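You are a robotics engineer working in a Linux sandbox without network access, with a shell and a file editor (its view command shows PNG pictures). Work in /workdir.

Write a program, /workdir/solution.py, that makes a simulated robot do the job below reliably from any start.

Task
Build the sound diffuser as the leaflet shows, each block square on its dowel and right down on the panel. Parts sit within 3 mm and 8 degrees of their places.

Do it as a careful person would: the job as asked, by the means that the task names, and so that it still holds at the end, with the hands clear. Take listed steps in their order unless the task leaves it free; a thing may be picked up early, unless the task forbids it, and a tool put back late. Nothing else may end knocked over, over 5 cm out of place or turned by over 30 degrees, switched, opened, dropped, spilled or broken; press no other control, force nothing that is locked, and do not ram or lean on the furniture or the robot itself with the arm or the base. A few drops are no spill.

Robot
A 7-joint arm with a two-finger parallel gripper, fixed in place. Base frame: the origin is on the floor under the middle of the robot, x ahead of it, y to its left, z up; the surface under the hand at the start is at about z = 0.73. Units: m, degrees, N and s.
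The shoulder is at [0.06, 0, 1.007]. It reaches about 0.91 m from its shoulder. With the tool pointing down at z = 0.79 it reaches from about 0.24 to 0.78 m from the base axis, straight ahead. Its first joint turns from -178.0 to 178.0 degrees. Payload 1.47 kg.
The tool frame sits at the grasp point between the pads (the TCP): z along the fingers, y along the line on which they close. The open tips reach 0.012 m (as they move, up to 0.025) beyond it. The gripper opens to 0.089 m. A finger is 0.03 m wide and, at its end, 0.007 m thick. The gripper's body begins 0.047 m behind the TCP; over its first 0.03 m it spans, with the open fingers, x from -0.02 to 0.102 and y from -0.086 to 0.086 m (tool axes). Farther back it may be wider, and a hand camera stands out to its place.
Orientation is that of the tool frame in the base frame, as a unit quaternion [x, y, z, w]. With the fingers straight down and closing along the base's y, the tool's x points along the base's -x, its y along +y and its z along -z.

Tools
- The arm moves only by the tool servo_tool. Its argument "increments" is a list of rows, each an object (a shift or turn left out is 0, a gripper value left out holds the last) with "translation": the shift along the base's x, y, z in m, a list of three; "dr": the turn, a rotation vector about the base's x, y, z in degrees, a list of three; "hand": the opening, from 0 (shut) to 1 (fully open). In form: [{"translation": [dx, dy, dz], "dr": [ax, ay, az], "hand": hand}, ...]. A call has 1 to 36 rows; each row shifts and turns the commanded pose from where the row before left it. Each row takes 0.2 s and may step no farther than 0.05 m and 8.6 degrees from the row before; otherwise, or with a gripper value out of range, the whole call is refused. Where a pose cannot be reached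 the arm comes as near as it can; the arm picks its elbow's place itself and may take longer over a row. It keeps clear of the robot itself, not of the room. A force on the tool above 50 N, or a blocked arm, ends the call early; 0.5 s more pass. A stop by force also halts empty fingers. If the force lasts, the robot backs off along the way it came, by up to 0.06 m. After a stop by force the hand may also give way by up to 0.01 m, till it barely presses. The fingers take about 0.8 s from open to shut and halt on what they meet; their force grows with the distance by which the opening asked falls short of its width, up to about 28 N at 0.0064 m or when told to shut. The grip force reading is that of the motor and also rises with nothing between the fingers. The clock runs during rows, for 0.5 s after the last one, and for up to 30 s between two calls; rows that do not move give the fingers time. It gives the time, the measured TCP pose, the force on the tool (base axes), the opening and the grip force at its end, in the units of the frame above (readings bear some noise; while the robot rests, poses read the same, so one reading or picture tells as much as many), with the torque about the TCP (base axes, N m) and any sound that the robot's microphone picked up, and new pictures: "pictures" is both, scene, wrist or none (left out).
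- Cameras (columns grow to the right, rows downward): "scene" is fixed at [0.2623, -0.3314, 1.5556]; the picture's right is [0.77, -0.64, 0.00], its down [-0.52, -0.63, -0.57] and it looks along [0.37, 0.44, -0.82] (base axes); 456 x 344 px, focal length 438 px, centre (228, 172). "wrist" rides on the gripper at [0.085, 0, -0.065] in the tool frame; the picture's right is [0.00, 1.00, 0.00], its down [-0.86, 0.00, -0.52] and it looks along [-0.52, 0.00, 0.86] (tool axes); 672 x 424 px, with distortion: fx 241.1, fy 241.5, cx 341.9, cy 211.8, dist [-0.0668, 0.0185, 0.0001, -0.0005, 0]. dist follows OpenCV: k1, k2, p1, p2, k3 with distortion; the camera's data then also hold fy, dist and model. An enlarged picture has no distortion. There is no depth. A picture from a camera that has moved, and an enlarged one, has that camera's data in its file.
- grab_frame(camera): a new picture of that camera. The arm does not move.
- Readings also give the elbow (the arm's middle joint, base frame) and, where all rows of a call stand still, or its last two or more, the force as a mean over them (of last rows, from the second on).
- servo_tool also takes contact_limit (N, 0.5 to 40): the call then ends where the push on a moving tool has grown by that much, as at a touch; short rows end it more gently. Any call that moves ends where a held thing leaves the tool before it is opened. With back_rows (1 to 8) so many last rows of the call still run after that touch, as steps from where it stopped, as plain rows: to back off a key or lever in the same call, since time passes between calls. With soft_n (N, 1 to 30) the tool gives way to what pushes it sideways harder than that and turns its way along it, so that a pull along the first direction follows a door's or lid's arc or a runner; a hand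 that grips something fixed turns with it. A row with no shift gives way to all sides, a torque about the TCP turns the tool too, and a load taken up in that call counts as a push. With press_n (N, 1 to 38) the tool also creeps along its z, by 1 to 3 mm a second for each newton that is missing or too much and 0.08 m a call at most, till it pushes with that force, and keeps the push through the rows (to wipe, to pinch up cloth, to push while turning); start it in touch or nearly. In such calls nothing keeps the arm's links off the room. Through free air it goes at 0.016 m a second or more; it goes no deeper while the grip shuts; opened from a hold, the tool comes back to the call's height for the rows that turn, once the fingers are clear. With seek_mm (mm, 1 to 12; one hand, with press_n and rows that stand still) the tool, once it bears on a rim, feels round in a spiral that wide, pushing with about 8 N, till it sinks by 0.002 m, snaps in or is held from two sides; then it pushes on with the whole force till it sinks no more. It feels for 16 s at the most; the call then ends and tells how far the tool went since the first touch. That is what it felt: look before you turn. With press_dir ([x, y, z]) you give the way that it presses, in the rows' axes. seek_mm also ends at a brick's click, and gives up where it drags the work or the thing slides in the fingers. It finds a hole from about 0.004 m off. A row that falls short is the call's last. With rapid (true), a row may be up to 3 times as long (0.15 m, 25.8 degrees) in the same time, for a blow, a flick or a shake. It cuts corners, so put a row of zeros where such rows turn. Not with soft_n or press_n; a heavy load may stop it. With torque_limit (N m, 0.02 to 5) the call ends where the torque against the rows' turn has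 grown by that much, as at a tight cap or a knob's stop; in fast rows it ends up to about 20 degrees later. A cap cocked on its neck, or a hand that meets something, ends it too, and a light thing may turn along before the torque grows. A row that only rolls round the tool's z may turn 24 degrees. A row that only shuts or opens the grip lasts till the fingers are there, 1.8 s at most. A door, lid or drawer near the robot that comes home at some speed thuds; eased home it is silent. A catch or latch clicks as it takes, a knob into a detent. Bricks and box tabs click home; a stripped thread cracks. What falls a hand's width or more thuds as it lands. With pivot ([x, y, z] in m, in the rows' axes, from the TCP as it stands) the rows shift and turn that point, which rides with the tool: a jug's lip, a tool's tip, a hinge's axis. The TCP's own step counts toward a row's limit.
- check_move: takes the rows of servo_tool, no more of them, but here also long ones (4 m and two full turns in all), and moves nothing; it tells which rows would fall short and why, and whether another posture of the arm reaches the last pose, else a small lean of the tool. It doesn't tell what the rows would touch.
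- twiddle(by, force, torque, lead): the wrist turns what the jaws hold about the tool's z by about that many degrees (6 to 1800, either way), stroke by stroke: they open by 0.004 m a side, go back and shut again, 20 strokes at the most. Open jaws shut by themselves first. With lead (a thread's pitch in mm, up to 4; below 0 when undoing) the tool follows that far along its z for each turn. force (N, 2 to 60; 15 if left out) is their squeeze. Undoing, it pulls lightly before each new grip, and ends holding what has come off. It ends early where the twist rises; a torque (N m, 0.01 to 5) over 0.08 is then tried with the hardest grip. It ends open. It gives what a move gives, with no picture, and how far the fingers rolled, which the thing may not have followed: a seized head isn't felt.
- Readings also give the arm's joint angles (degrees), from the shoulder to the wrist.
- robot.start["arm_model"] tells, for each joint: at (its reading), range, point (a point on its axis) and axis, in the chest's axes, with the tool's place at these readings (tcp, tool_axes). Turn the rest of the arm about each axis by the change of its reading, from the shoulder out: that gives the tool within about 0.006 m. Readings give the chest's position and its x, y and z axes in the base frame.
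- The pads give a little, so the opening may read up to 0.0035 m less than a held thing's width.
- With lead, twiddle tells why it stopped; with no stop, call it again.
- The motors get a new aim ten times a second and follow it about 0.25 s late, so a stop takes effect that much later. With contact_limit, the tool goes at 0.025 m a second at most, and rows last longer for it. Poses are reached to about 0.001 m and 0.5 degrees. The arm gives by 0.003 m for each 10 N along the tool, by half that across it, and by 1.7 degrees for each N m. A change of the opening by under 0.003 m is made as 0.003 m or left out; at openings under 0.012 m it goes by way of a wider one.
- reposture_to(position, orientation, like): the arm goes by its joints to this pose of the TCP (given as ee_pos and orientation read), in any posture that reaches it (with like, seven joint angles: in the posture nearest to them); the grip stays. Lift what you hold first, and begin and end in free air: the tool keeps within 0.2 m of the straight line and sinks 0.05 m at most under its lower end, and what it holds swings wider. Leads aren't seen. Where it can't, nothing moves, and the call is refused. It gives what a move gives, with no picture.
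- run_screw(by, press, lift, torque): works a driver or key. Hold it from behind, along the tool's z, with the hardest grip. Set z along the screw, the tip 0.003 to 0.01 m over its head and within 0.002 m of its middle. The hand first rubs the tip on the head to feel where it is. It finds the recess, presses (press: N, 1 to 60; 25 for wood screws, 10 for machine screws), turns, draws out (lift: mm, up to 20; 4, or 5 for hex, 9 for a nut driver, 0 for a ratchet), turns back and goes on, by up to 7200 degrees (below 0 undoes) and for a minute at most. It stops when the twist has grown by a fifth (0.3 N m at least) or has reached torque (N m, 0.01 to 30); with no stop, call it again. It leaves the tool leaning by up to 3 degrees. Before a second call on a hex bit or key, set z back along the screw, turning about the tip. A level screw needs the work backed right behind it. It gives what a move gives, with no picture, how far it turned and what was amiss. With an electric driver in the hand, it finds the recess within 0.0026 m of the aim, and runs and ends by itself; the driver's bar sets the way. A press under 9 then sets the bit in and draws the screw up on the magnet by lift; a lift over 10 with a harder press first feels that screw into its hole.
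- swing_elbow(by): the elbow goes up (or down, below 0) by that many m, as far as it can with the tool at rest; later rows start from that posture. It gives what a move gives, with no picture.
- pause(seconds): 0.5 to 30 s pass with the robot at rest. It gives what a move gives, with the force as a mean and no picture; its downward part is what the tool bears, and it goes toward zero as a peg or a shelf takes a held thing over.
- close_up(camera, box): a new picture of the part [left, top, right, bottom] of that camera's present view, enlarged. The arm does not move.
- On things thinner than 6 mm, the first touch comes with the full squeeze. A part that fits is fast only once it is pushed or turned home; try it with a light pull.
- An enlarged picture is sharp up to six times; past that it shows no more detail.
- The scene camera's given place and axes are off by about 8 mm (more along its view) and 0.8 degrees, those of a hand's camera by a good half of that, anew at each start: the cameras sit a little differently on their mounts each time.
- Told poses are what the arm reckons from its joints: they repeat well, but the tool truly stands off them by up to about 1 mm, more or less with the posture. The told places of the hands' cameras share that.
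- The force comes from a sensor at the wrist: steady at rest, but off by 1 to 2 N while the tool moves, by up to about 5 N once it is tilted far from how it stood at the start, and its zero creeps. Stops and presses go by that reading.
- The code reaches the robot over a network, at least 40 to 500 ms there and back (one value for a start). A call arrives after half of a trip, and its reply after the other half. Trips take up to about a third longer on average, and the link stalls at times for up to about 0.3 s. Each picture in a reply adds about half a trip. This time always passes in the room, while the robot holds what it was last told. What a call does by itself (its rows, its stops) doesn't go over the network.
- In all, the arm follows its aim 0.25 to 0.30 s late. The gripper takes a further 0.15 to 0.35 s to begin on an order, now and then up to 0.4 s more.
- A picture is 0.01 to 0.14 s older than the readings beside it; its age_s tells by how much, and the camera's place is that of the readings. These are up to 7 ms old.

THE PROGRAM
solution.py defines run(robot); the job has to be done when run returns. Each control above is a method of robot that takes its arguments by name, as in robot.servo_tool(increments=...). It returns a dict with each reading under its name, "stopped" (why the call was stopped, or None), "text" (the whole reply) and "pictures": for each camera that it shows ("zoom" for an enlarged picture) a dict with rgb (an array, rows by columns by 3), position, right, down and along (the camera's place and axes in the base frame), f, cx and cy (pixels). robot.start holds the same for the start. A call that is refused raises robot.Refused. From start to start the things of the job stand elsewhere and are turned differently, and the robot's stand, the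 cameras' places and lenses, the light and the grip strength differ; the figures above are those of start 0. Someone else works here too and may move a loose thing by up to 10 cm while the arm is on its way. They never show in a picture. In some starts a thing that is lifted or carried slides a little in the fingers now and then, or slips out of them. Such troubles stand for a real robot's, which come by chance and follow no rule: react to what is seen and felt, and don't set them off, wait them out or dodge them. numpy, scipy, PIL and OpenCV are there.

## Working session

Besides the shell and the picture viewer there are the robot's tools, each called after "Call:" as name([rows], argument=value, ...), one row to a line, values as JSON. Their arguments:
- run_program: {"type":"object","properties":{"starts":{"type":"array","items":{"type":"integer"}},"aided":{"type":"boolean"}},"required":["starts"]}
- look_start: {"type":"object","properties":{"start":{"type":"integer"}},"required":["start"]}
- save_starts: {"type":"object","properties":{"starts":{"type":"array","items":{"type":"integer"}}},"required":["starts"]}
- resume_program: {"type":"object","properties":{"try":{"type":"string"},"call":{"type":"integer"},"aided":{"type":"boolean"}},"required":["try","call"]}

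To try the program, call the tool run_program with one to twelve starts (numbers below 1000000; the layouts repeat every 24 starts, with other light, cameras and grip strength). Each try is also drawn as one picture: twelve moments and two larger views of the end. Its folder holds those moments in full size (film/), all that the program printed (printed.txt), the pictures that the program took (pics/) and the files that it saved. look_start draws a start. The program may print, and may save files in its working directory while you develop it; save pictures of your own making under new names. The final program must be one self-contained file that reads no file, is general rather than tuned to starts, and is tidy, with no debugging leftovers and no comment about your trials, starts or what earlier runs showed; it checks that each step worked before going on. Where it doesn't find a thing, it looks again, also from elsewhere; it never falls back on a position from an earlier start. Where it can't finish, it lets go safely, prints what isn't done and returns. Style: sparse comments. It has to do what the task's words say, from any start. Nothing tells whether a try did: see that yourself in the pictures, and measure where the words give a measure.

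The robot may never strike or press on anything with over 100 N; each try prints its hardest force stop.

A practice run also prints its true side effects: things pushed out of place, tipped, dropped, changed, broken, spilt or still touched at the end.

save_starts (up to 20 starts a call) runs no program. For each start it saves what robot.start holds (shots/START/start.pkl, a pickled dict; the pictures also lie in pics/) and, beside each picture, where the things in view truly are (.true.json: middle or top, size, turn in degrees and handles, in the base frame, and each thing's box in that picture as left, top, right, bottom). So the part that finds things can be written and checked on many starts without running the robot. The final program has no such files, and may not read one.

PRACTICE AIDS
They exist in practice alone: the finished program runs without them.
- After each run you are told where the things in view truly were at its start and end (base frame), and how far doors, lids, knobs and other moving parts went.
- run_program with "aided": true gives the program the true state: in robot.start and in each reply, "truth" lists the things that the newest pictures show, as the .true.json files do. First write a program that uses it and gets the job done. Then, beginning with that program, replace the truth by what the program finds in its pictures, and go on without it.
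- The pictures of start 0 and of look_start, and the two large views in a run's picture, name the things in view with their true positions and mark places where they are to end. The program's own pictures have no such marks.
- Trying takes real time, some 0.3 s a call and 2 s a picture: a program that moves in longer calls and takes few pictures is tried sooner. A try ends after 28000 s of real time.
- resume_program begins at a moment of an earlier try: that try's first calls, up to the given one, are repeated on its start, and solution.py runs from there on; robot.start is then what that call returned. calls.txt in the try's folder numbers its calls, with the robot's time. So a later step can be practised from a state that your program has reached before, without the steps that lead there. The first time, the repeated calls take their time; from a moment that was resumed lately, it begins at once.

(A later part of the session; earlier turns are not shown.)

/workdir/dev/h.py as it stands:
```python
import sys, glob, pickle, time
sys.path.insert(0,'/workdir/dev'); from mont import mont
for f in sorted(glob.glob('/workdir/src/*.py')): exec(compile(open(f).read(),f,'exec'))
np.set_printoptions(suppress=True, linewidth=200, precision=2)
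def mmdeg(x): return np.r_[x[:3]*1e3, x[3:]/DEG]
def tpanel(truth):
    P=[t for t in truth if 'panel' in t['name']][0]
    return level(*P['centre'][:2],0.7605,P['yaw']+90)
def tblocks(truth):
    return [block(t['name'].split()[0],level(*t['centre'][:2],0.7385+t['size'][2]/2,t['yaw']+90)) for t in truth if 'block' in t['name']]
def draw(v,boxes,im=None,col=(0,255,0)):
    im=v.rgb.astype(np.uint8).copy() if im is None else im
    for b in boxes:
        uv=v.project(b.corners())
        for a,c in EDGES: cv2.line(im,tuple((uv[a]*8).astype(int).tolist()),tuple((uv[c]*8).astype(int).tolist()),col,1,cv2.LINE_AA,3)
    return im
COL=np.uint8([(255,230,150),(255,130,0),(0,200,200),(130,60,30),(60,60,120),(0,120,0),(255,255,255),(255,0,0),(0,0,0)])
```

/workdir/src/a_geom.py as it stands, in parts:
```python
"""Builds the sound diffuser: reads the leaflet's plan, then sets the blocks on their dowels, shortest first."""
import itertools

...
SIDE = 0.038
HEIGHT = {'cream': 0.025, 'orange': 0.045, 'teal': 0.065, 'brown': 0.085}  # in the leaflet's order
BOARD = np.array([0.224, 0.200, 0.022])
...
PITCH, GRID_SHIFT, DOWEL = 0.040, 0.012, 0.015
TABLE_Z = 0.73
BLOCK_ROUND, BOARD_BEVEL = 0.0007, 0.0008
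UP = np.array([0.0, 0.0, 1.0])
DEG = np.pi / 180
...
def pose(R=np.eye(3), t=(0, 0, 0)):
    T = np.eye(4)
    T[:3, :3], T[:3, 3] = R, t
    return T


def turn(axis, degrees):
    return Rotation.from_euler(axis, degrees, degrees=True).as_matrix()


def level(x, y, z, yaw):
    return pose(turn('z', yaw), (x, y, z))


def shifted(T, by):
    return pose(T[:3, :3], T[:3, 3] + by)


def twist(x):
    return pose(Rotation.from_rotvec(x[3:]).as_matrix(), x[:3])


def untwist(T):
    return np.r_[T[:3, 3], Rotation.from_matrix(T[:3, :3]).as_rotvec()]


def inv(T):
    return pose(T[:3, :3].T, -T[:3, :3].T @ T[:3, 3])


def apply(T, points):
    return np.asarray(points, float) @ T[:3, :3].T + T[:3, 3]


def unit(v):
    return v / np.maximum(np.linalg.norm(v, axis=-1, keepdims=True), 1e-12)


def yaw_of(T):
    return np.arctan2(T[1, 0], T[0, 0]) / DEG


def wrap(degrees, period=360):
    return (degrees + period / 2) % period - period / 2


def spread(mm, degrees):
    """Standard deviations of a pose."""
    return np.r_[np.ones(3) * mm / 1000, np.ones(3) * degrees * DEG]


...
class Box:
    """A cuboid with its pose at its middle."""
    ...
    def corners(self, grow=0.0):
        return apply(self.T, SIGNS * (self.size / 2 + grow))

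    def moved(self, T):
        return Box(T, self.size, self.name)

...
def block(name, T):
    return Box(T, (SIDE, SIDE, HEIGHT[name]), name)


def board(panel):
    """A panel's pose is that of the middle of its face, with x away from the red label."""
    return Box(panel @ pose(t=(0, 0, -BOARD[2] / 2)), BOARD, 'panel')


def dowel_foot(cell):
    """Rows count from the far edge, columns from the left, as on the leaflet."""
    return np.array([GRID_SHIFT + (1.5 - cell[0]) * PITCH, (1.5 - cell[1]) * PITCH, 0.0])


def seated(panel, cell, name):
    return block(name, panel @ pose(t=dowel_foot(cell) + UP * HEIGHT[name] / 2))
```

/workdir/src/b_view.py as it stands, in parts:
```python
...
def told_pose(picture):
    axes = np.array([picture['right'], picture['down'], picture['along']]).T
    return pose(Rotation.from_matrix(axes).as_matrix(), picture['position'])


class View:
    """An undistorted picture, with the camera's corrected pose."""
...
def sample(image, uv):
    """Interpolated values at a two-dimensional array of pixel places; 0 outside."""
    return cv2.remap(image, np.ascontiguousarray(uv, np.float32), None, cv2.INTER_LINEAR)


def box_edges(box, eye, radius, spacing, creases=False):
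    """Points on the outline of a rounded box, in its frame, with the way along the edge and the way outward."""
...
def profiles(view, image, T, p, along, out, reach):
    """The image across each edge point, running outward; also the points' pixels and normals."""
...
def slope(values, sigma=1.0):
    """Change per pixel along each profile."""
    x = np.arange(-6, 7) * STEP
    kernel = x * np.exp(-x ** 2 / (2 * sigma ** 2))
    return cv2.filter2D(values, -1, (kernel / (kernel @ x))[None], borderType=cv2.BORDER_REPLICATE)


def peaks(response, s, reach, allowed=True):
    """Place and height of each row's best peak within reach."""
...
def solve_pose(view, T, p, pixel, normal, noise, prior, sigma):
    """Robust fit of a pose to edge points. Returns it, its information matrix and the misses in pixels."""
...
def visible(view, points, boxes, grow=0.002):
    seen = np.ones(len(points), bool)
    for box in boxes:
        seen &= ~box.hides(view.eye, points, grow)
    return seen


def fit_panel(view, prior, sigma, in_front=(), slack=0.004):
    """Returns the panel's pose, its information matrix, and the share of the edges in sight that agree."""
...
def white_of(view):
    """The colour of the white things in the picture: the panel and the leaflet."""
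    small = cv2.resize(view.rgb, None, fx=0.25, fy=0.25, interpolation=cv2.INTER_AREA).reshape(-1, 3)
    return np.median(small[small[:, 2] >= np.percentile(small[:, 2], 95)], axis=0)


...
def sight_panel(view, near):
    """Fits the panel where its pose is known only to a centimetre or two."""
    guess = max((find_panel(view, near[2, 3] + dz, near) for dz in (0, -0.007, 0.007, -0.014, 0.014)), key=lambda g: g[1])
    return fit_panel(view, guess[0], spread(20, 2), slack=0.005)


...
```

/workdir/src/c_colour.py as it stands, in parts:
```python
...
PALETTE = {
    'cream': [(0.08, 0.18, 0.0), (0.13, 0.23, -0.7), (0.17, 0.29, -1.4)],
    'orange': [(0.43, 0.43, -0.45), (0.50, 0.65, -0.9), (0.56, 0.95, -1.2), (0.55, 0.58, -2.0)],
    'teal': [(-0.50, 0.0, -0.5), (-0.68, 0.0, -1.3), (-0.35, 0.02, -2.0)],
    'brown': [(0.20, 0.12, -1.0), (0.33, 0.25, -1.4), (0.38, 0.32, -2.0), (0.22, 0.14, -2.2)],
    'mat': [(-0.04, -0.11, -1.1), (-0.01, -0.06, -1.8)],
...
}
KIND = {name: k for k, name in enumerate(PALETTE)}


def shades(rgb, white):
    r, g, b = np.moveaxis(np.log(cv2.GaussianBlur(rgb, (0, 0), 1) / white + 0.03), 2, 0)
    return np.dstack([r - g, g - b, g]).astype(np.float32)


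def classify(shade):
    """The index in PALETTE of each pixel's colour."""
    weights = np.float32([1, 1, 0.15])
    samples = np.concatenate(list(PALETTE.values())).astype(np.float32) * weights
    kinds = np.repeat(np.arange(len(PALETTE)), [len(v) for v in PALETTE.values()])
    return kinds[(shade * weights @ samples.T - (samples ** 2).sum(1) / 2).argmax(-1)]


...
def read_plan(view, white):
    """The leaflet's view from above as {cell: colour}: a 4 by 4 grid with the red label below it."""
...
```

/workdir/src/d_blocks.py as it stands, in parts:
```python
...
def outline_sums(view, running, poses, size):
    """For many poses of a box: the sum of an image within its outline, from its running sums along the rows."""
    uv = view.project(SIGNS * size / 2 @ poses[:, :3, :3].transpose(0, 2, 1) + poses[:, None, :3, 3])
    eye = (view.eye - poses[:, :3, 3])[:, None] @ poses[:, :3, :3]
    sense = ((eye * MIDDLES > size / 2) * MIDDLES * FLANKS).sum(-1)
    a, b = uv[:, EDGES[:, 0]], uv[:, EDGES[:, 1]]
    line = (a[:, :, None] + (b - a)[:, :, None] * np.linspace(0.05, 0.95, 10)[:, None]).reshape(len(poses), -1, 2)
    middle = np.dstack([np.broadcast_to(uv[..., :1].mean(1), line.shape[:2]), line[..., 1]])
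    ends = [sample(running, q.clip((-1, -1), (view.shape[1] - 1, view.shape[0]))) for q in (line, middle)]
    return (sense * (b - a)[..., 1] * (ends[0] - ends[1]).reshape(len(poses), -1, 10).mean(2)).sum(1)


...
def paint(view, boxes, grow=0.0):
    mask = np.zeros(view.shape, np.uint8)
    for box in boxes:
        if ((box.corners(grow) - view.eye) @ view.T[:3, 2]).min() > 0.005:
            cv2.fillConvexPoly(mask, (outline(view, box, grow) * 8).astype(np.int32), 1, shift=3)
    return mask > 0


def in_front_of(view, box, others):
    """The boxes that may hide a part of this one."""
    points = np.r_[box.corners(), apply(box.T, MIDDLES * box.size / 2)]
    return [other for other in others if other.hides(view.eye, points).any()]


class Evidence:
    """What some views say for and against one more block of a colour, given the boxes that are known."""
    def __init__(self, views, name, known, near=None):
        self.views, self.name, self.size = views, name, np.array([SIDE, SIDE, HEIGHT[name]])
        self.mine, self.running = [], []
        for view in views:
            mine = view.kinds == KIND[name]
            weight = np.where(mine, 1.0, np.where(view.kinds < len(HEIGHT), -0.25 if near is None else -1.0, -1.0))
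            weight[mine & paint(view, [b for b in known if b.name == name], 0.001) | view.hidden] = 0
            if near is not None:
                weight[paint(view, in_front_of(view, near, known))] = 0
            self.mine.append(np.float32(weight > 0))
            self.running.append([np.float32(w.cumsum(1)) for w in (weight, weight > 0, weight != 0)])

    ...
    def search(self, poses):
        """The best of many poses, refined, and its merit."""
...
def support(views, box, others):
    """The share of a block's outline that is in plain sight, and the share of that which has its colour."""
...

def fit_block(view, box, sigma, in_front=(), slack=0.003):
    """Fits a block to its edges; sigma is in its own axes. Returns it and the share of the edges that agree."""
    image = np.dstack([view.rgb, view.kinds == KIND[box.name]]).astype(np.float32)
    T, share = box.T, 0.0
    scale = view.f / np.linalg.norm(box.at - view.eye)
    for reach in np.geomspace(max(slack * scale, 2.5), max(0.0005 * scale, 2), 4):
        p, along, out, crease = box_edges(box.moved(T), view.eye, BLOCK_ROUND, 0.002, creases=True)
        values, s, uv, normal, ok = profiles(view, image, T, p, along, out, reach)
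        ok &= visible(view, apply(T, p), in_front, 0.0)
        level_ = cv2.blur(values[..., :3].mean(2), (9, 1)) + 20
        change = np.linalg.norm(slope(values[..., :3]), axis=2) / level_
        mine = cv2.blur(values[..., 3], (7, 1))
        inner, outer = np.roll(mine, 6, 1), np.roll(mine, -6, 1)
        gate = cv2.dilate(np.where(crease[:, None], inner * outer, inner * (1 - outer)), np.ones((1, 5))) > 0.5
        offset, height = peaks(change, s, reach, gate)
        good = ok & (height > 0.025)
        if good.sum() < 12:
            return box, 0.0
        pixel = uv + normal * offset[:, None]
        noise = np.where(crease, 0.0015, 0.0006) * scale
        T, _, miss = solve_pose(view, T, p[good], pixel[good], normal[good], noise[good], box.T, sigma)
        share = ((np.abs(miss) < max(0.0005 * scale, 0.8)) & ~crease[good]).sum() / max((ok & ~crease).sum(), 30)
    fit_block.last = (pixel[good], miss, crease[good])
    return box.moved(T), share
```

View /workdir/pics/a.png

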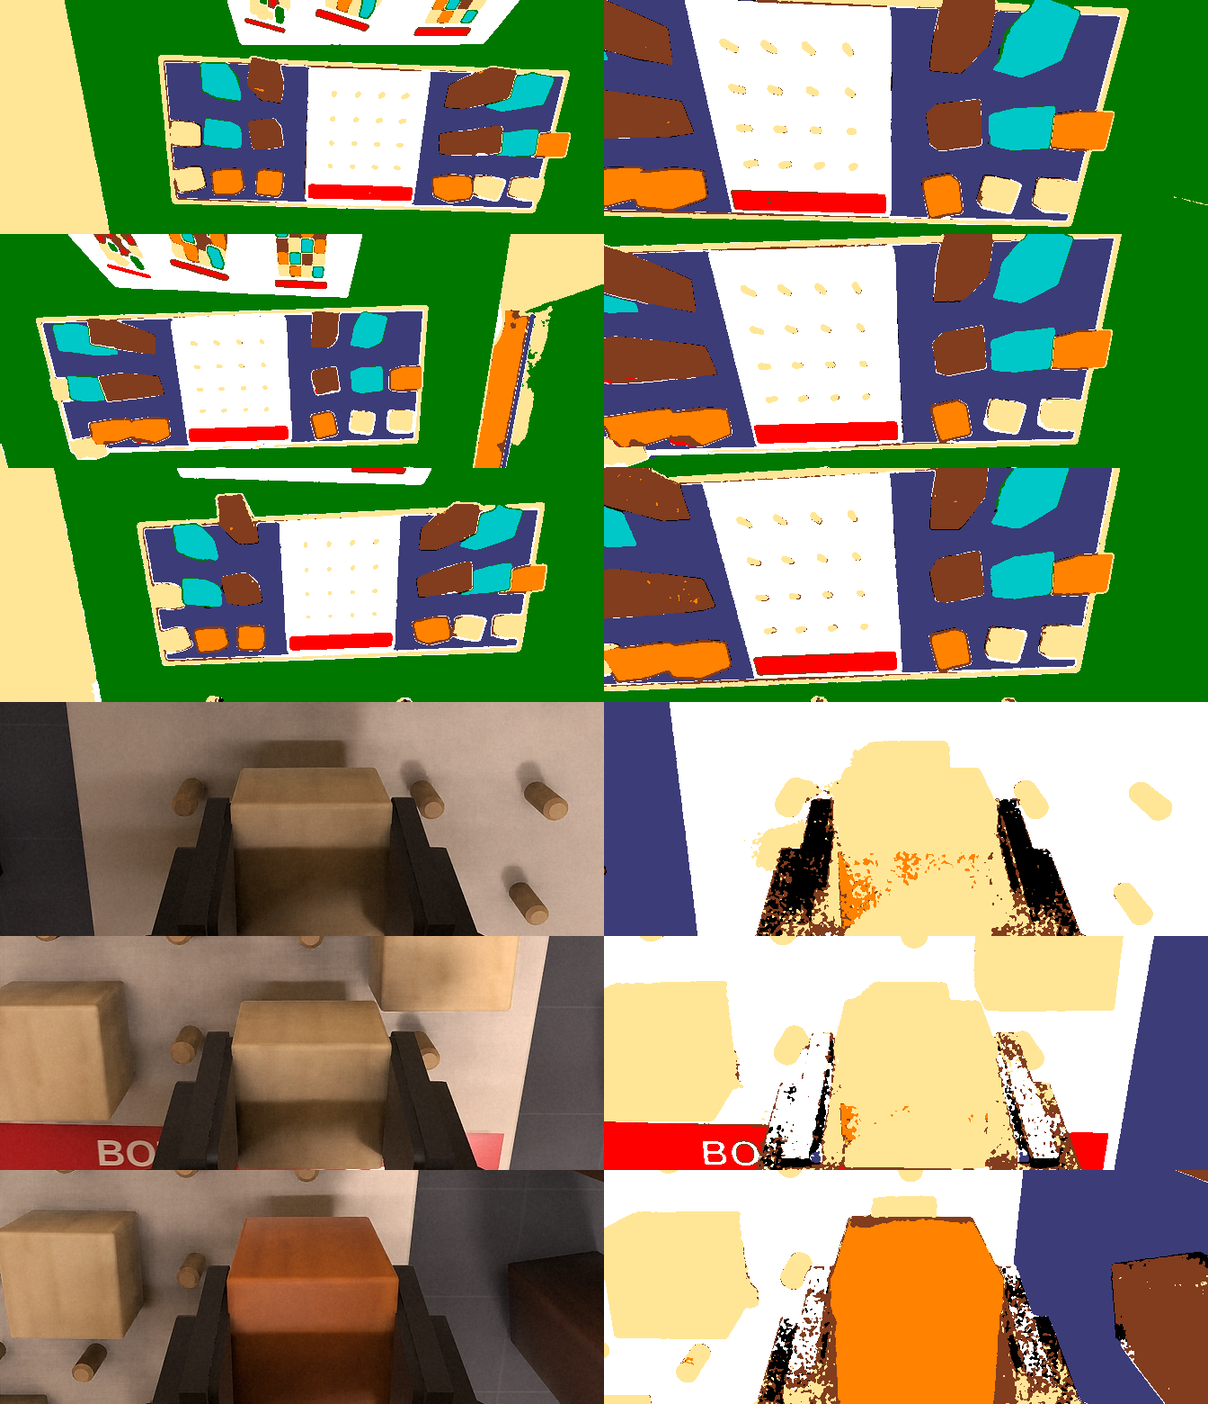

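```bash
cd /workdir && cat > /tmp/e.py <<'E'
s=open('/workdir/src/d_blocks.py').read()
s=s.replace("ends = [sample(running, q.clip(","ends = [sample(running, (q - (0.5, 0)).clip(")
s=s.replace('''            if near is not None:
                weight[paint(view, in_front_of(view, near, known))] = 0
''','''            if near is None:
                weight[(weight == -0.25) & paint(view, [b for b in known if b.name in HEIGHT])] = 0
            else:
                weight[paint(view, in_front_of(view, near, known), 0.001)] = 0
''')
a=s.index('def fit_block')
s=s[:a]+'''def fit_block(view, box, sigma, in_front=(), slack=0.003):
    """Fits a block to its edges; sigma is in its own axes. Returns it and the share of the edges that agree."""
    image = np.dstack([view.rgb, np.isin(view.kinds, [KIND[name] for name in ALIKE[box.name]])]).astype(np.float32)
    T, share = box.T, 0.0
    scale = view.f / np.linalg.norm(box.at - view.eye)
    for reach in np.geomspace(max(slack * scale, 2.5), max(0.0005 * scale, 2), 4):
        p, along, out, crease = box_edges(box.moved(T), view.eye, BLOCK_ROUND, 0.002, creases=True)
        values, s, uv, normal, ok = profiles(view, image, T, p, along, out, reach)
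        ok &= visible(view, apply(T, p), in_front, 0.0)
        change = np.linalg.norm(slope(values[..., :3]), axis=2) / (cv2.blur(values[..., :3].mean(2), (9, 1)) + 20)
        offset, height = peaks(change, s, reach, np.roll(cv2.blur(values[..., 3], (7, 1)), 6, 1) > 0.4)
        good = ok & (height > 0.025)
        if good.sum() < 12:
            return box, 0.0
        pixel = uv + normal * offset[:, None]
        noise = np.where(crease, 0.0015, 0.0006) * scale
        T, _, miss = solve_pose(view, T, p[good], pixel[good], normal[good], noise[good], box.T, sigma)
        share = ((np.abs(miss) < max(0.0004 * scale, 0.8)) & ~crease[good]).sum() / max((ok & ~crease).sum(), 30)
    fit_block.last = (pixel[good], miss, crease[good])
    return box.moved(T), share
'''
open('/workdir/src/d_blocks.py','w').write(s)
s=open('/workdir/src/c_colour.py').read()
s=s.replace("KIND = {name: k for k, name in enumerate(PALETTE)}\n","""KIND = {name: k for k, name in enumerate(PALETTE)}
ALIKE = {'cream': ['cream', 'orange'], 'orange': ['orange', 'brown'], 'teal': ['teal', 'table', 'black'],
         'brown': ['brown', 'black', 'orange', 'cream']}  # what a block may look like in deep shade or glare
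""")
open('/workdir/src/c_colour.py','w').write(s)
E
python3 /tmp/e.py
cat > src/e_arm.py <<'E'

# ---------------------------------------------------------------- the arm

OPENING = 0.0889
SHOULDER = np.array([0.06, 0.0, 1.007])


class Setback(Exception):
    """A step that did not work; the job goes on from a fresh look."""


def tool_axes(yaw, lean):
    """Fingers down with the camera on the far side, the tips leaning away from the robot."""
    return turn('z', yaw) @ turn('y', -lean) @ turn('x', 180)


def tip_reach(width):
    return 0.025 - 0.013 * (max(width - 0.02, 0) / 0.069) ** 2


def gripper(width):
    """The gripper as boxes in the tool frame."""
    def span(x, y, z):
        return Box(pose(t=np.mean([x, y, z], 1)), np.abs(np.diff([x, y, z])[:, 0]))

    tip, half = tip_reach(width), width / 2
    parts = [span((-0.028, 0.028), (-0.051, 0.051), (-0.15, -0.047)), span((-0.055, -0.028), (-0.02, 0.02), (-0.12, -0.08))]
    for side in (-1, 1):
        joint = np.array([0, side * (half + 0.009), tip - 0.046])
        elbow = np.array([0, side * (0.047 + 0.7 * half), np.interp(width, (0.038, 0.06, 0.089), (-0.048, -0.054, -0.070))])
        slant = np.arctan2(*(elbow - joint)[:0:-1]) / DEG
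        parts += [span((-0.015, 0.015), side * (half + np.array([0, 0.007])), (tip - 0.010, tip)),
                  span((-0.015, 0.015), side * (half + np.array([0, 0.014])), (-0.047, tip - 0.009)),
                  Box(pose(turn('x', slant), (joint + elbow) / 2), (0.014, np.linalg.norm(elbow - joint) + 0.01, 0.012))]
    return parts


CAMERA = Box(pose(t=(0.091, 0, -0.077)), (0.034, 0.028, 0.036))


def skin(boxes, spacing=0.006):
    """Points on the surfaces of boxes."""
    points = []
    for box in boxes:
        grid = np.stack(np.meshgrid(*[np.linspace(-1, 1, int(s / spacing) + 2) for s in box.size]), -1).reshape(-1, 3)
        points.append(apply(box.T, grid[np.abs(grid).max(1) == 1] * box.size / 2))
    return np.concatenate(points)


@functools.lru_cache(None)
def gripper_skin(width):
    points = skin(gripper(width) + [CAMERA])
    return points[points[:, 2] > -0.1]


def clearance(points, boxes):
    low, high = points.min(0) - 0.03, points.max(0) + 0.03
    near = [b for b in boxes if (b.corners().max(0) > low).all() and (b.corners().min(0) < high).all()]
    return min([0.03] + [b.distance(points).min() for b in near])


def stretch(T):
    """How far the arm has to stretch for a tool pose; it manages about 0.635."""
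    v = T[:3, 3] - 0.247 * T[:3, 2] - SHOULDER
    along = v @ T[:3, 2]
    return np.hypot(np.linalg.norm(v - along * T[:3, 2]) - 0.076, along)


class Arm:
    def __init__(self, robot):
        self.robot = robot
        self.note(robot.start)
        self.mount = inv(self.T) @ told_pose(robot.start['pictures']['wrist'])

    def note(self, reply):
        self.T = pose(Rotation.from_quat(reply['orientation']).as_matrix(), reply['ee_pos'])
        self.width, self.reply = reply['width'], reply
        return reply['stopped']

    def move(self, *targets, step=0.04, width=None, **options):
        """Goes straight through the target poses. Returns why it was stopped, if it was."""
        rows, at = [], self.T
        for T in targets:
            shift = T[:3, 3] - at[:3, 3]
            swing = Rotation.from_matrix(T[:3, :3] @ at[:3, :3].T).as_rotvec(degrees=True)
            n = max(1, int(np.ceil(max(np.linalg.norm(shift) / step, np.linalg.norm(swing) / 7))))
            rows += [{'translation': (shift / n).tolist(), 'dr': (swing / n).tolist()} for _ in range(n)]
            at = T
        if width is not None:
            rows[0]['hand'] = min(1.0, width / OPENING)
        rows.append({})
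        for k in range(0, len(rows), 36):
            stopped = self.note(self.robot.servo_tool(increments=rows[k:k + 36], **options))
            if stopped:
                return stopped
        return None

    def jaws(self, width):
        self.note(self.robot.servo_tool(increments=[{'hand': min(1.0, width / OPENING)}, {}]))

    def reposture(self, T):
        quaternion = Rotation.from_matrix(T[:3, :3]).as_quat().tolist()
        self.note(self.robot.reposture_to(position=T[:3, 3].tolist(), orientation=quaternion, like=[8, 0, 0, 90, 0, 60, 0]))

    def picture(self, box=(0, 0, 672, 424)):
        picture = self.robot.close_up(camera='wrist', box=list(box))['pictures']['zoom']
        self.T = told_pose(picture) @ inv(self.mount)
        return picture
E
cat > src/f_job.py <<'E'

# ---------------------------------------------------------------- the job

OVERVIEW = pose(tool_axes(0, 20), (0.56, 0.08, 1.05))
CELLS = list(itertools.product(range(4), repeat=2))
RELEASE = 0.046
HELD = spread(np.array([2, 0.7, 2]), np.array([0.3, 2, 0.3]))  # the pads fix all but a slide along them
Grip = collections.namedtuple('Grip', 'T width cost')


class Job:
    def __init__(self, robot):
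        self.arm = Arm(robot)
        self.correction = np.eye(4)
        self.white = self.panel = self.tray = self.leaflet = self.plan = None
        self.loose, self.placed = [], []
        self.held = None  # a block, with its pose in the tool frame

    # ------------------------------------------------------------ looking

    def look(self, box=(0, 0, 672, 424)):
        view = View(self.arm.picture(box), self.correction)
        if self.white is None:
            self.white = white_of(view)
        view.kinds = classify(shades(view.rgb, self.white))
        view.hand = [part.moved(self.arm.T @ part.T) for part in gripper(self.arm.width)]
        view.hidden = paint(view, view.hand, 0.003)
        return view

    def look_at(self, points):
        """An enlarged view of these points."""
        q = apply(inv(self.arm.T @ self.arm.mount @ self.correction), points)
        uv = q[:, :2] / np.maximum(q[:, 2:], 0.01) * 241 + (342, 212)
        half = np.clip(((uv.max(0) - uv.min(0)) / (672, 424)).max() / 2, 1 / 12, 0.5) * np.array([672, 424])
        middle = np.clip((uv.max(0) + uv.min(0)) / 2, half, (672, 424) - half)
        return self.look(np.r_[middle - half, middle + half].round().astype(int).tolist())

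    def viewpoint(self, target, distance, yaw=0, lean=15):
        """The tool pose that has the target a little above the middle of the picture."""
        R = tool_axes(yaw, lean)
        camera = pose(R) @ self.arm.mount
        return pose(R, target - apply(camera, unit(np.array([0, -0.25, 1])) * distance))

    def go(self, *targets, **options):
        stopped = self.arm.move(*targets, **options)
        if self.held and self.arm.width < 0.02:
            self.held = None
            raise Setback('a block slipped out of the fingers')
        if stopped:
            raise Setback(f'the arm was stopped: {stopped}')

    # ------------------------------------------------------------ what stands where

    @property
    def floor(self):
        return self.panel[2, 3] - BOARD[2]

    def built(self):
        return [seated(self.panel, cell, self.plan[cell]) for cell in self.placed]

    def things(self):
        return self.loose + self.built() + [board(self.panel)]

    def obstacles(self, but=None):
        dowels = [Box(self.panel @ pose(t=dowel_foot(cell) + UP * DOWEL / 2), (0.008, 0.008, DOWEL))
                  for cell in CELLS if cell not in self.placed]
        tray = Box(pose(t=(0.6, 0, self.floor - 0.05)), (2, 2, 0.1))
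        return [box for box in self.things() if box is not but] + dowels + [tray, self.leaflet]

    def find_panel(self):
        for shift in ((0, 0, 0), (0, 0.15, 0), (0, -0.15, 0), (0.05, 0, 0.05)):
            self.go(shifted(OVERVIEW, shift))
            view = self.look()
            panel, match = find_panel(view, TABLE_Z + 0.03 if self.panel is None else self.panel[2, 3])
            if match > 0.35:
                return panel
        raise Setback('the panel was not found')

    def calibrate(self):
        """Finds the panel and the camera's true place on the hand from several views of the panel."""
        self.arm.reposture(OVERVIEW)
        self.correction = np.eye(4)
        panel = first = self.find_panel()
        sightings = []
        for yaw, lean, distance in ((0, 15, 0.38), (50, 15, 0.27), (0, 0, 0.25), (-50, 15, 0.27), (0, 35, 0.27), (0, 15, 0.22)):
            self.go(self.viewpoint(panel[:3, 3], distance, yaw, lean))
            view = self.look_at(board(panel).corners(0.025))
            T, info, share = sight_panel(view, panel)
            if share > 0.6:
                sightings.append((view.told, inv(view.T) @ T, info))
                self.correction, panel = calibrate(sightings, first)
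        misses = [np.linalg.norm((told @ self.correction @ T - panel)[:3, 3]) for told, T, _ in sightings]
        if len(misses) < 5 or max(misses) > 0.004:
            raise Setback('the views of the panel do not agree')
        self.panel = panel
        self.leaflet = Box(panel @ pose(turn('y', 30), (0.15, 0, -0.03)) @ pose(t=(0.02, 0, 0.2)), (0.04, 0.6, 0.4))

    def read_leaflet(self):
        for shift in ((0, -0.06, 0.24), (0, 0.02, 0.26), (0.02, -0.14, 0.22), (-0.03, 0.1, 0.3)):
            self.go(pose(tool_axes(0, 35), self.panel[:3, 3] + shift))
            for box in ((160, 0, 540, 240), (0, 0, 672, 424)):
                self.plan = read_plan(self.look(box), self.white)
                if self.plan:
                    return
        raise Setback('the plan on the leaflet could not be read')

    def resting_poses(self, name):
        grid = np.array(list(itertools.product(np.arange(-0.25, 0.14, 0.008), np.arange(-0.5, 0.5, 0.008), (0, 22, 45, 67))))
        poses = np.tile(np.eye(4), (len(grid), 1, 1))
        poses[:, :3, :3] = turn('z', grid[:, 2:])
        poses[:, :2, 3] = grid[:, :2] + self.leaflet.at[:2] - (0.267, 0)
        poses[:, 2, 3] = self.floor + HEIGHT[name] / 2
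        return poses[board(self.panel).distance(poses[:, :3, 3]) > 0.01]

    def update(self, views):
        """Keeps the loose blocks that the views confirm or cannot see, and adds those that are new."""
        things = self.things()
        backing = [support(views, box, [b for b in things if b is not box]) for box in self.loose]
        unseen = [box for box, (seen, _) in zip(self.loose, backing) if seen < 0.4]
        self.loose = [box for box, (seen, agree) in zip(self.loose, backing) if seen < 0.4 or agree > 0.6]
        for name in reversed(HEIGHT):
            while True:
                mine = [box for box in self.loose + self.built() + [self.held] if box and box.name == name]
                doubted = [box for box in mine if box in unseen]
                if len(mine) - len(doubted) >= 4:
                    break
                T, merit = Evidence(views, name, self.things()).search(self.resting_poses(name))
                if merit < (0.4 if len(mine) < 4 else 0.7):
                    break
                if len(mine) >= 4:
                    self.loose.remove(min(doubted, key=lambda box: np.linalg.norm(box.at - T[:3, 3])))
                self.loose.append(block(name, T))

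    def refine(self, views, box):
        """Measures a loose block anew. Returns how well its edges fit."""
        others = [b for b in self.things() if b is not box]
        box.T = Evidence(views, box.name, others, near=box).refine(box.T)
        view = min(views, key=lambda v: np.linalg.norm(v.eye[:2] - box.at[:2]))
        fitted, share = fit_block(view, box, spread(np.array([3, 3, 1]), np.array([0.2, 0.2, 8])), others + view.hand)
        if share > 0.5:
            box.T = fitted.T
        return share

    def survey(self):
        views = []
        for side in (0.2, 0, -0.2):
            self.go(pose(tool_axes(0, 20), self.panel[:3, 3] + (-0.09, side, 0.24)), width=OPENING)
            views.append(self.look())
        self.update(views)
        for box in self.loose:
            self.refine(views, box)

    # ------------------------------------------------------------ picking

    def seat_pose(self, hold, cell, name):
        """The tool pose that seats a block with this pose in the tool frame, and how cramped it is."""
        options = []
        for quarter in (0, 90, -90, 180):
            T = seated(self.panel, cell, name).T @ pose(turn('z', quarter)) @ inv(hold)
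            room = clearance(apply(T, gripper_skin(RELEASE)), self.obstacles())
            strain = max(stretch(T), stretch(shifted(T, UP * 0.09)))
            options.append((abs(yaw_of(T)) / 45 + 3000 * max(0, 0.003 - room) + 1000 * max(0, strain - 0.63), T))
            if options[-1][0] < 1:
                break
        return min(options, key=lambda option: option[0])[::-1]

    def choose_grip(self, box, cell):
        obstacles = self.obstacles(but=box)
        top = box.at + UP * HEIGHT[box.name] / 2
        best = None
        for quarter, lean, depth in itertools.product(range(0, 360, 90), range(4, 41, 4), (0.026, 0.021, 0.0165, 0.013)):
            yaw = wrap(yaw_of(box.T) + quarter)
            R, a = tool_axes(yaw, lean), lean * DEG
            tip = top + turn('z', yaw) @ (depth * np.tan(a) / 2, 0, 0.015 * np.sin(a) - depth)
            T = pose(R, tip - tip_reach(SIDE) * R[:, 2])
            cost = abs(yaw) / 45 + lean / 12 + 0.02 / depth + 100 * max(0, 0.017 - depth)
            cost += 1000 * max(0, max(stretch(T), stretch(shifted(T, UP * 0.09))) - 0.63)
            if abs(yaw) > 125 or best and cost > best.cost:
                continue
            room = {w: clearance(apply(T, gripper_skin(w)), obstacles) for w in (SIDE, 0.05, 0.06)}
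            cramp, width = min((1000 * max(0, 0.004 - min(room[w], room[SIDE])) + (0.06 - w) * 30, w) for w in (0.05, 0.06))
            if not best or cost + cramp < best.cost:
                cost += cramp + self.seat_pose(inv(T) @ level(*box.at, yaw), cell, box.name)[1]
                if not best or cost < best.cost:
                    best = Grip(T, width, cost)
        return best

    def travel(self, target, width=None):
        """Goes over everything in the way to above the target pose."""
        points = gripper_skin(round(max(self.arm.width, width or 0), 2))
        if self.held:
            points = np.r_[points, skin([self.held])]
        start, boxes = self.arm.T, [box for box in self.obstacles() if box is not self.leaflet]
        swing = untwist(inv(start) @ target)
        z = max(target[2, 3], min(start[2, 3], 0.8))
        for part in np.linspace(0, 1, 2 + int(np.linalg.norm(swing[:3]) / 0.02 + np.linalg.norm(swing[3:]) / 0.2)):
            T = start @ twist(swing * part)
            while z < 1.05 and clearance(apply(shifted(T, UP * (z - T[2, 3])), points), boxes) < 0.008:
                z += 0.005
        over = [shifted(T, UP * max(0, z - T[2, 3])) for T in (start, target)]
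        if z > start[2, 3]:
            self.go(over[0], step=0.02)
        self.go(over[1], width=width)

    def pick(self, box, cell):
        """Takes a block after a last look from right above it."""
        for _ in range(5):
            grip = self.choose_grip(box, cell)
            above = shifted(grip.T, UP * max(0.06, self.floor + 0.125 - grip.T[2, 3]))
            self.travel(above, grip.width)
            view = self.look()
            self.update([view])
            if box not in self.loose:
                return False
            for other in self.loose:
                if other is not box and np.linalg.norm(other.at - box.at) < 0.12:
                    self.refine([view], other)
            share = self.refine([view], box)
            grip = self.choose_grip(box, cell)
            if share > 0.5 and np.linalg.norm((grip.T - self.arm.T)[:2, 3]) < 0.02:
                break
        else:
            raise Setback(f'no clear view of a {box.name} block')
        self.go(shifted(grip.T, UP * (self.arm.T[2, 3] - grip.T[2, 3])), width=grip.width)
        self.go(grip.T, step=0.01, contact_limit=6)
        self.arm.jaws(0)
        if abs(self.arm.width - SIDE) > 0.0035:
            self.arm.jaws(grip.width)
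            raise Setback(f'the fingers did not close on the {box.name} block')
        self.loose.remove(box)
        hold = inv(self.arm.T) @ level(*box.at, yaw_of(grip.T))
        pitch = np.arctan2(hold[2, 0], hold[0, 0]) / DEG
        self.held = block(box.name, pose(turn('y', -pitch) @ turn('x', 180), hold[:3, 3] * (1, 0, 1)))
        return True

    # ------------------------------------------------------------ placing

    def measure_hold(self):
        """Looks at the block in the fingers, and returns its pose."""
        guess = self.held.moved(self.arm.T @ self.held.T)
        view = self.look_at(guess.corners(0.015))
        guess = self.held.moved(self.arm.T @ self.held.T)
        fitted, share = fit_block(view, guess, HELD, view.hand, slack=0.002)
        self.held = self.held.moved(inv(self.arm.T) @ fitted.T)
        return share

    def measure_panel(self):
        view = self.look()
        in_front = view.hand + self.loose + self.built() + ([self.held.moved(self.arm.T @ self.held.T)] if self.held else [])
        T, _, share = fit_panel(view, self.panel, spread(np.array([3, 3, 1]), np.array([0.1, 0.1, 2])), in_front)
        if share < 0.5:
            raise Setback('the panel is not where it was')
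        return T

    def place(self, cell):
        name = self.held.name
        around = [HEIGHT[self.plan[c]] for c in self.placed if max(abs(c[0] - cell[0]), abs(c[1] - cell[1])) == 1]
        hover = max(around + [DOWEL]) + 0.008
        target = shifted(self.seat_pose(self.held.T, cell, name)[0], UP * hover)
        self.travel(target)
        self.go(target, step=0.015)
        for attempt in range(6):
            self.measure_hold()
            seen = self.measure_panel()
            seat = seen @ inv(self.panel) @ self.seat_pose(self.held.T, cell, name)[0]
            self.panel = level(*seen[:2, 3], self.panel[2, 3], yaw_of(seen))
            self.go(shifted(seat, UP * (hover - 0.003)))
            stopped = self.arm.move(shifted(seat, UP * (DOWEL + 0.004)), step=0.004, contact_limit=4) if around else None
            if not stopped:
                stopped = self.arm.move(shifted(seat, -UP * 0.004), step=0.0015, contact_limit=4)
            if stopped and abs(self.arm.T[2, 3] - seat[2, 3]) < 0.003:
                break
            self.go(shifted(self.arm.T, UP * (seat[2, 3] + hover - self.arm.T[2, 3])), step=0.01)
        else:
            raise Setback(f'the {name} block does not go on its dowel')
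        self.held = None
        self.placed.append(cell)
        self.arm.jaws(RELEASE)
        self.go(shifted(self.arm.T, UP * 0.04), step=0.01)

    def build(self):
        self.calibrate()
        self.read_leaflet()
        self.survey()
        for name in HEIGHT:
            while True:
                cells = [cell for cell in CELLS if self.plan[cell] == name and cell not in self.placed]
                if not cells:
                    break
                box = max((b for b in self.loose if b.name == name), key=lambda b: np.linalg.norm(b.at[:2]))
                if self.pick(box, cells[0]):
                    self.place(cells[0])
        self.go(shifted(self.arm.T, UP * 0.08), OVERVIEW)


def run(robot):
    Job(robot).build()
E
sed -i 's/^import itertools$/import collections\nimport functools\nimport itertools/' src/a_geom.py
cat > dev/debug.py <<'E'


# ---- dev-only logging
import sys as _sys, pickle as _pickle, time as _time, traceback as _tb
np.set_printoptions(suppress=True, linewidth=220, precision=2)
_LOG = []
_J = [None]
def _mm(x): return np.r_[x[:3] * 1e3, x[3:] / DEG]
def _wrap(cls, name, after=None, before=None):
    f = getattr(cls, name) if cls else globals()[name]
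    def g(*a, **k):
        b = before(*a, **k) if before else None
        r = f(*a, **k)
        if after: after(r, b, *a, **k)
        return r
    g.__dict__ = f.__dict__
    if cls: setattr(cls, name, g)
    else: globals()[name] = g
class _Robot:
    def __init__(s, r): s.r = r; s.start = r.start; s.Refused = r.Refused; s.n = 0; s.truth = r.start.get('truth')
    def __getattr__(s, name):
        def f(**k):
            s.n += 1
            r = getattr(s.r, name)(**k)
            if name == 'close_up': s.truth = r.get('truth')
            return r
        return f
def _amove(r, b, s, *t, **k):
    e = _mm(np.r_[s.T[:3, 3] - t[-1][:3, 3], Rotation.from_matrix(s.T[:3, :3] @ t[-1][:3, :3].T).as_rotvec()])
    j = s.reply
    print(f'  [{s.robot.n}] t{j["time"]} move', (t[-1][:3, 3] * 1e3).round(1), 'err', e, 'J', [round(x) for x in j['joint angles']], 'F', j['force'], 'w', j['width'], r or '', 'CL' if 'contact_limit' in k else '')
_wrap(Arm, 'move', _amove)
_wrap(Arm, 'jaws', lambda r, b, s, w: print(f'  [{s.robot.n}] jaws', w, s.width, s.reply['gripper_force'], s.reply['force']))
def _apic(r, b, s, *a):
    j = _J[0]; fr = _sys._getframe(2); tag = []
    while fr and len(tag) < 2:
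        if fr.f_code.co_name not in ('g', 'look', 'look_at'): tag.append(fr.f_code.co_name)
        fr = fr.f_back
    p = dict(r); p['rgb'] = cv2.imencode('.png', r['rgb'], [cv2.IMWRITE_PNG_COMPRESSION, 1])[1]
    bx = lambda b: (b.name, b.T.copy())
    _LOG.append(dict(n=s.robot.n, tag=tag[0], up=tag[1], pic=p, T=s.T, width=s.width, X=j.correction, white=j.white, panel=j.panel, truth=s.robot.truth, mount=s.mount,
                     loose=[bx(b) for b in j.loose], placed=list(j.placed), plan=j.plan, held=j.held and bx(j.held)))
    print(f'  [{s.robot.n}] picture #{len(_LOG) - 1}', tag[0])
_wrap(Arm, 'picture', _apic)
def _ahold(r, b, s, *a, **k):
    if s.held: print('    hold change', _mm(untwist(inv(b) @ s.held.T)), 'share', r)
_wrap(Job, 'measure_hold', _ahold, lambda s, *a, **k: s.held.T)
_wrap(None, 'fit_panel', lambda r, b, v, prior, *a, **k: print('    panel change', _mm(untwist(inv(prior) @ r[0])), 'share', round(r[2], 2)))
_wrap(Job, 'calibrate', lambda r, b, s: print('CAL', _mm(untwist(s.correction)), _mm(untwist(s.panel))))
def _agrip(g, b, s, box, *a, **k):
    if g: print('    grip', box.name, (box.at * 1e3).round(1), 'yaw', round(yaw_of(g.T), 1), 'lean', round(np.arccos(-g.T[2, 2]) / DEG), 'depth', round(1e3 * (box.corners()[:, 2].max() - apply(g.T, [[x, 0, tip_reach(SIDE)] for x in (-.015, .015)])[:, 2].min()), 1), 'w', g.width, 'cost', round(g.cost, 2))
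_wrap(Job, 'choose_grip', _agrip)
_wrap(Job, 'update', lambda r, b, s, *a, **k: print('    update', len(b), '->', len(s.loose), 'gone', [(x.name, x.at.round(3).tolist()) for x in b if x not in s.loose], 'new', [(x.name, x.at.round(3).tolist()) for x in s.loose if x not in b]), lambda s, *a, **k: list(s.loose))
_wrap(Job, 'refine', lambda r, b, s, v, box, *a: (r < .6 or np.linalg.norm(box.at - b[:3, 3]) > .003) and print('    refine', box.name, box.at.round(3), _mm(untwist(inv(b) @ box.T)), r), lambda s, v, box, *a: box.T)
_wrap(Job, 'place', lambda r, b, s, c: print('PLACED', c, s.plan[c], 'cpu', round(_time.process_time(), 1)), lambda s, c: print('PLACE', c))
_wrap(Job, '__init__', lambda r, b, s, robot: _J.__setitem__(0, s))
_si = Setback.__init__
def _sinit(s, *a): print('SETBACK', *a); _si(s, *a)
Setback.__init__ = _sinit
_run = run
def run(robot):
    _sys.stdout = open('out.txt', 'w')
    try:
        _run(_Robot(robot))
    except Exception:
        _tb.print_exc(file=_sys.stdout)
    finally:
        _pickle.dump(_LOG, open('log.pkl', 'wb')); _sys.stdout.close(); _sys.stdout = _sys.__stdout__
        print(*[l for l in open('out.txt') if l.startswith(('SETBACK', 'Not', 'Done'))][:8], 'placed', len(_J[0].placed), sep='')
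E
cat > build.sh <<'E'
#!/bin/sh
cd /workdir
cat src/*.py > solution.py
[ "$1" = final ] || cat dev/debug.py $1 >> solution.py
python3 -c "import ast;ast.parse(open('solution.py').read())"
E
chmod +x build.sh; ./build.sh; python3 dev/d1.py 1 | cut -c1-150 | grep mean
```

```text
  n 15 mean [ 0.46  0.22 -1.8 ] max [1.23 6.96 7.98]
  n 15 mean [-0.65  0.48 -0.26] max [1.96 9.43 6.18]
  n 15 mean [ 0.57  0.68 -1.12] max [1.41 5.97 5.7 ]
  n 15 mean [ 0.84 -1.18 -0.07] max [1.32 6.04 9.01]
  n 15 mean [-0.58 -0.81 -0.92] max [3.28 5.26 5.82]
  n 15 mean [ 0.37  0.89 -0.34] max [1.65 3.07 9.19]
  n 15 mean [-0.39 -1.1  -0.63] max [1.27 3.5  6.51]
  n 15 mean [-0.67  0.21 -0.26] max [ 1.3   8.47 13.11]
```

Call:
run_program(starts=[0], aided=true)

```text
start 0: the program ran to its end; ended at 81 s after 61 calls; force stops 0; side effects: diffuser block12 is still touched; picture: runs/010_start0/film.png
truly, at the start (base frame, m): diffuser back panel middle [0.672, 0.081, 0.757], turned -90.0 degrees; teal wood block middle [0.75, -0.16, 0.771], turned -102.0 degrees; brown wood block middle [0.751, -0.085, 0.781], turned -95.0 degrees; orange wood block middle [0.67, -0.234, 0.761], turned -88.0 degrees; brown wood block middle [0.671, -0.084, 0.781], turned -81.0 degrees; brown wood block middle [0.753, 0.245, 0.781], turned -99.0 degrees; cream wood block middle [0.59, -0.233, 0.751], turned -92.0 degrees; teal wood block middle [0.67, -0.159, 0.771], turned -85.0 degrees; orange wood block middle [0.591, -0.083, 0.761], turned -78.0 degrees; orange wood block middle [0.593, 0.247, 0.761], turned -96.0 degrees; teal wood block middle [0.754, 0.32, 0.771], turned -89.0 degrees; brown wood block middle [0.673, 0.246, 0.781], turned -82.0 degrees; cream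 wood block middle [0.59, -0.158, 0.751], turned -100.0 degrees; cream wood block middle [0.675, 0.396, 0.751], turned -93.0 degrees; orange wood block middle [0.594, 0.322, 0.761], turned -86.0 degrees; cream wood block middle [0.595, 0.397, 0.751], turned -79.0 degrees
truly, at the end (base frame, m): diffuser back panel middle [0.672, 0.081, 0.757], turned -90.0 degrees; teal wood block middle [0.75, -0.16, 0.771], turned -102.0 degrees; brown wood block middle [0.751, -0.085, 0.781], turned -95.0 degrees; orange wood block middle [0.67, -0.234, 0.761], turned -88.0 degrees; brown wood block middle [0.671, -0.084, 0.781], turned -81.0 degrees; brown wood block middle [0.753, 0.245, 0.781], turned -99.0 degrees; cream wood block middle [0.59, -0.233, 0.751], turned -92.0 degrees; teal wood block middle [0.67, -0.159, 0.771], turned -85.0 degrees; orange wood block middle [0.591, -0.083, 0.761], turned -78.0 degrees; orange wood block middle [0.594, 0.247, 0.761], turned -96.0 degrees; brown wood block middle [0.673, 0.246, 0.781], turned -82.0 degrees; cream wood block middle [0.59, -0.158, 0.751], turned -100.0 degrees; cream wood block middle [0.705, 0.101, 0.797], turned -90.0 degrees; orange wood block middle [0.594, 0.322, 0.761], turned -86.0 degrees; cream wood block middle [0.595, 0.397, 0.751], turned -79.0 degrees; teal wood block middle [0.674, 0.321, 0.771], turned -97.0 degrees
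SETBACK the cream block does not go on its dowel
placed0
```

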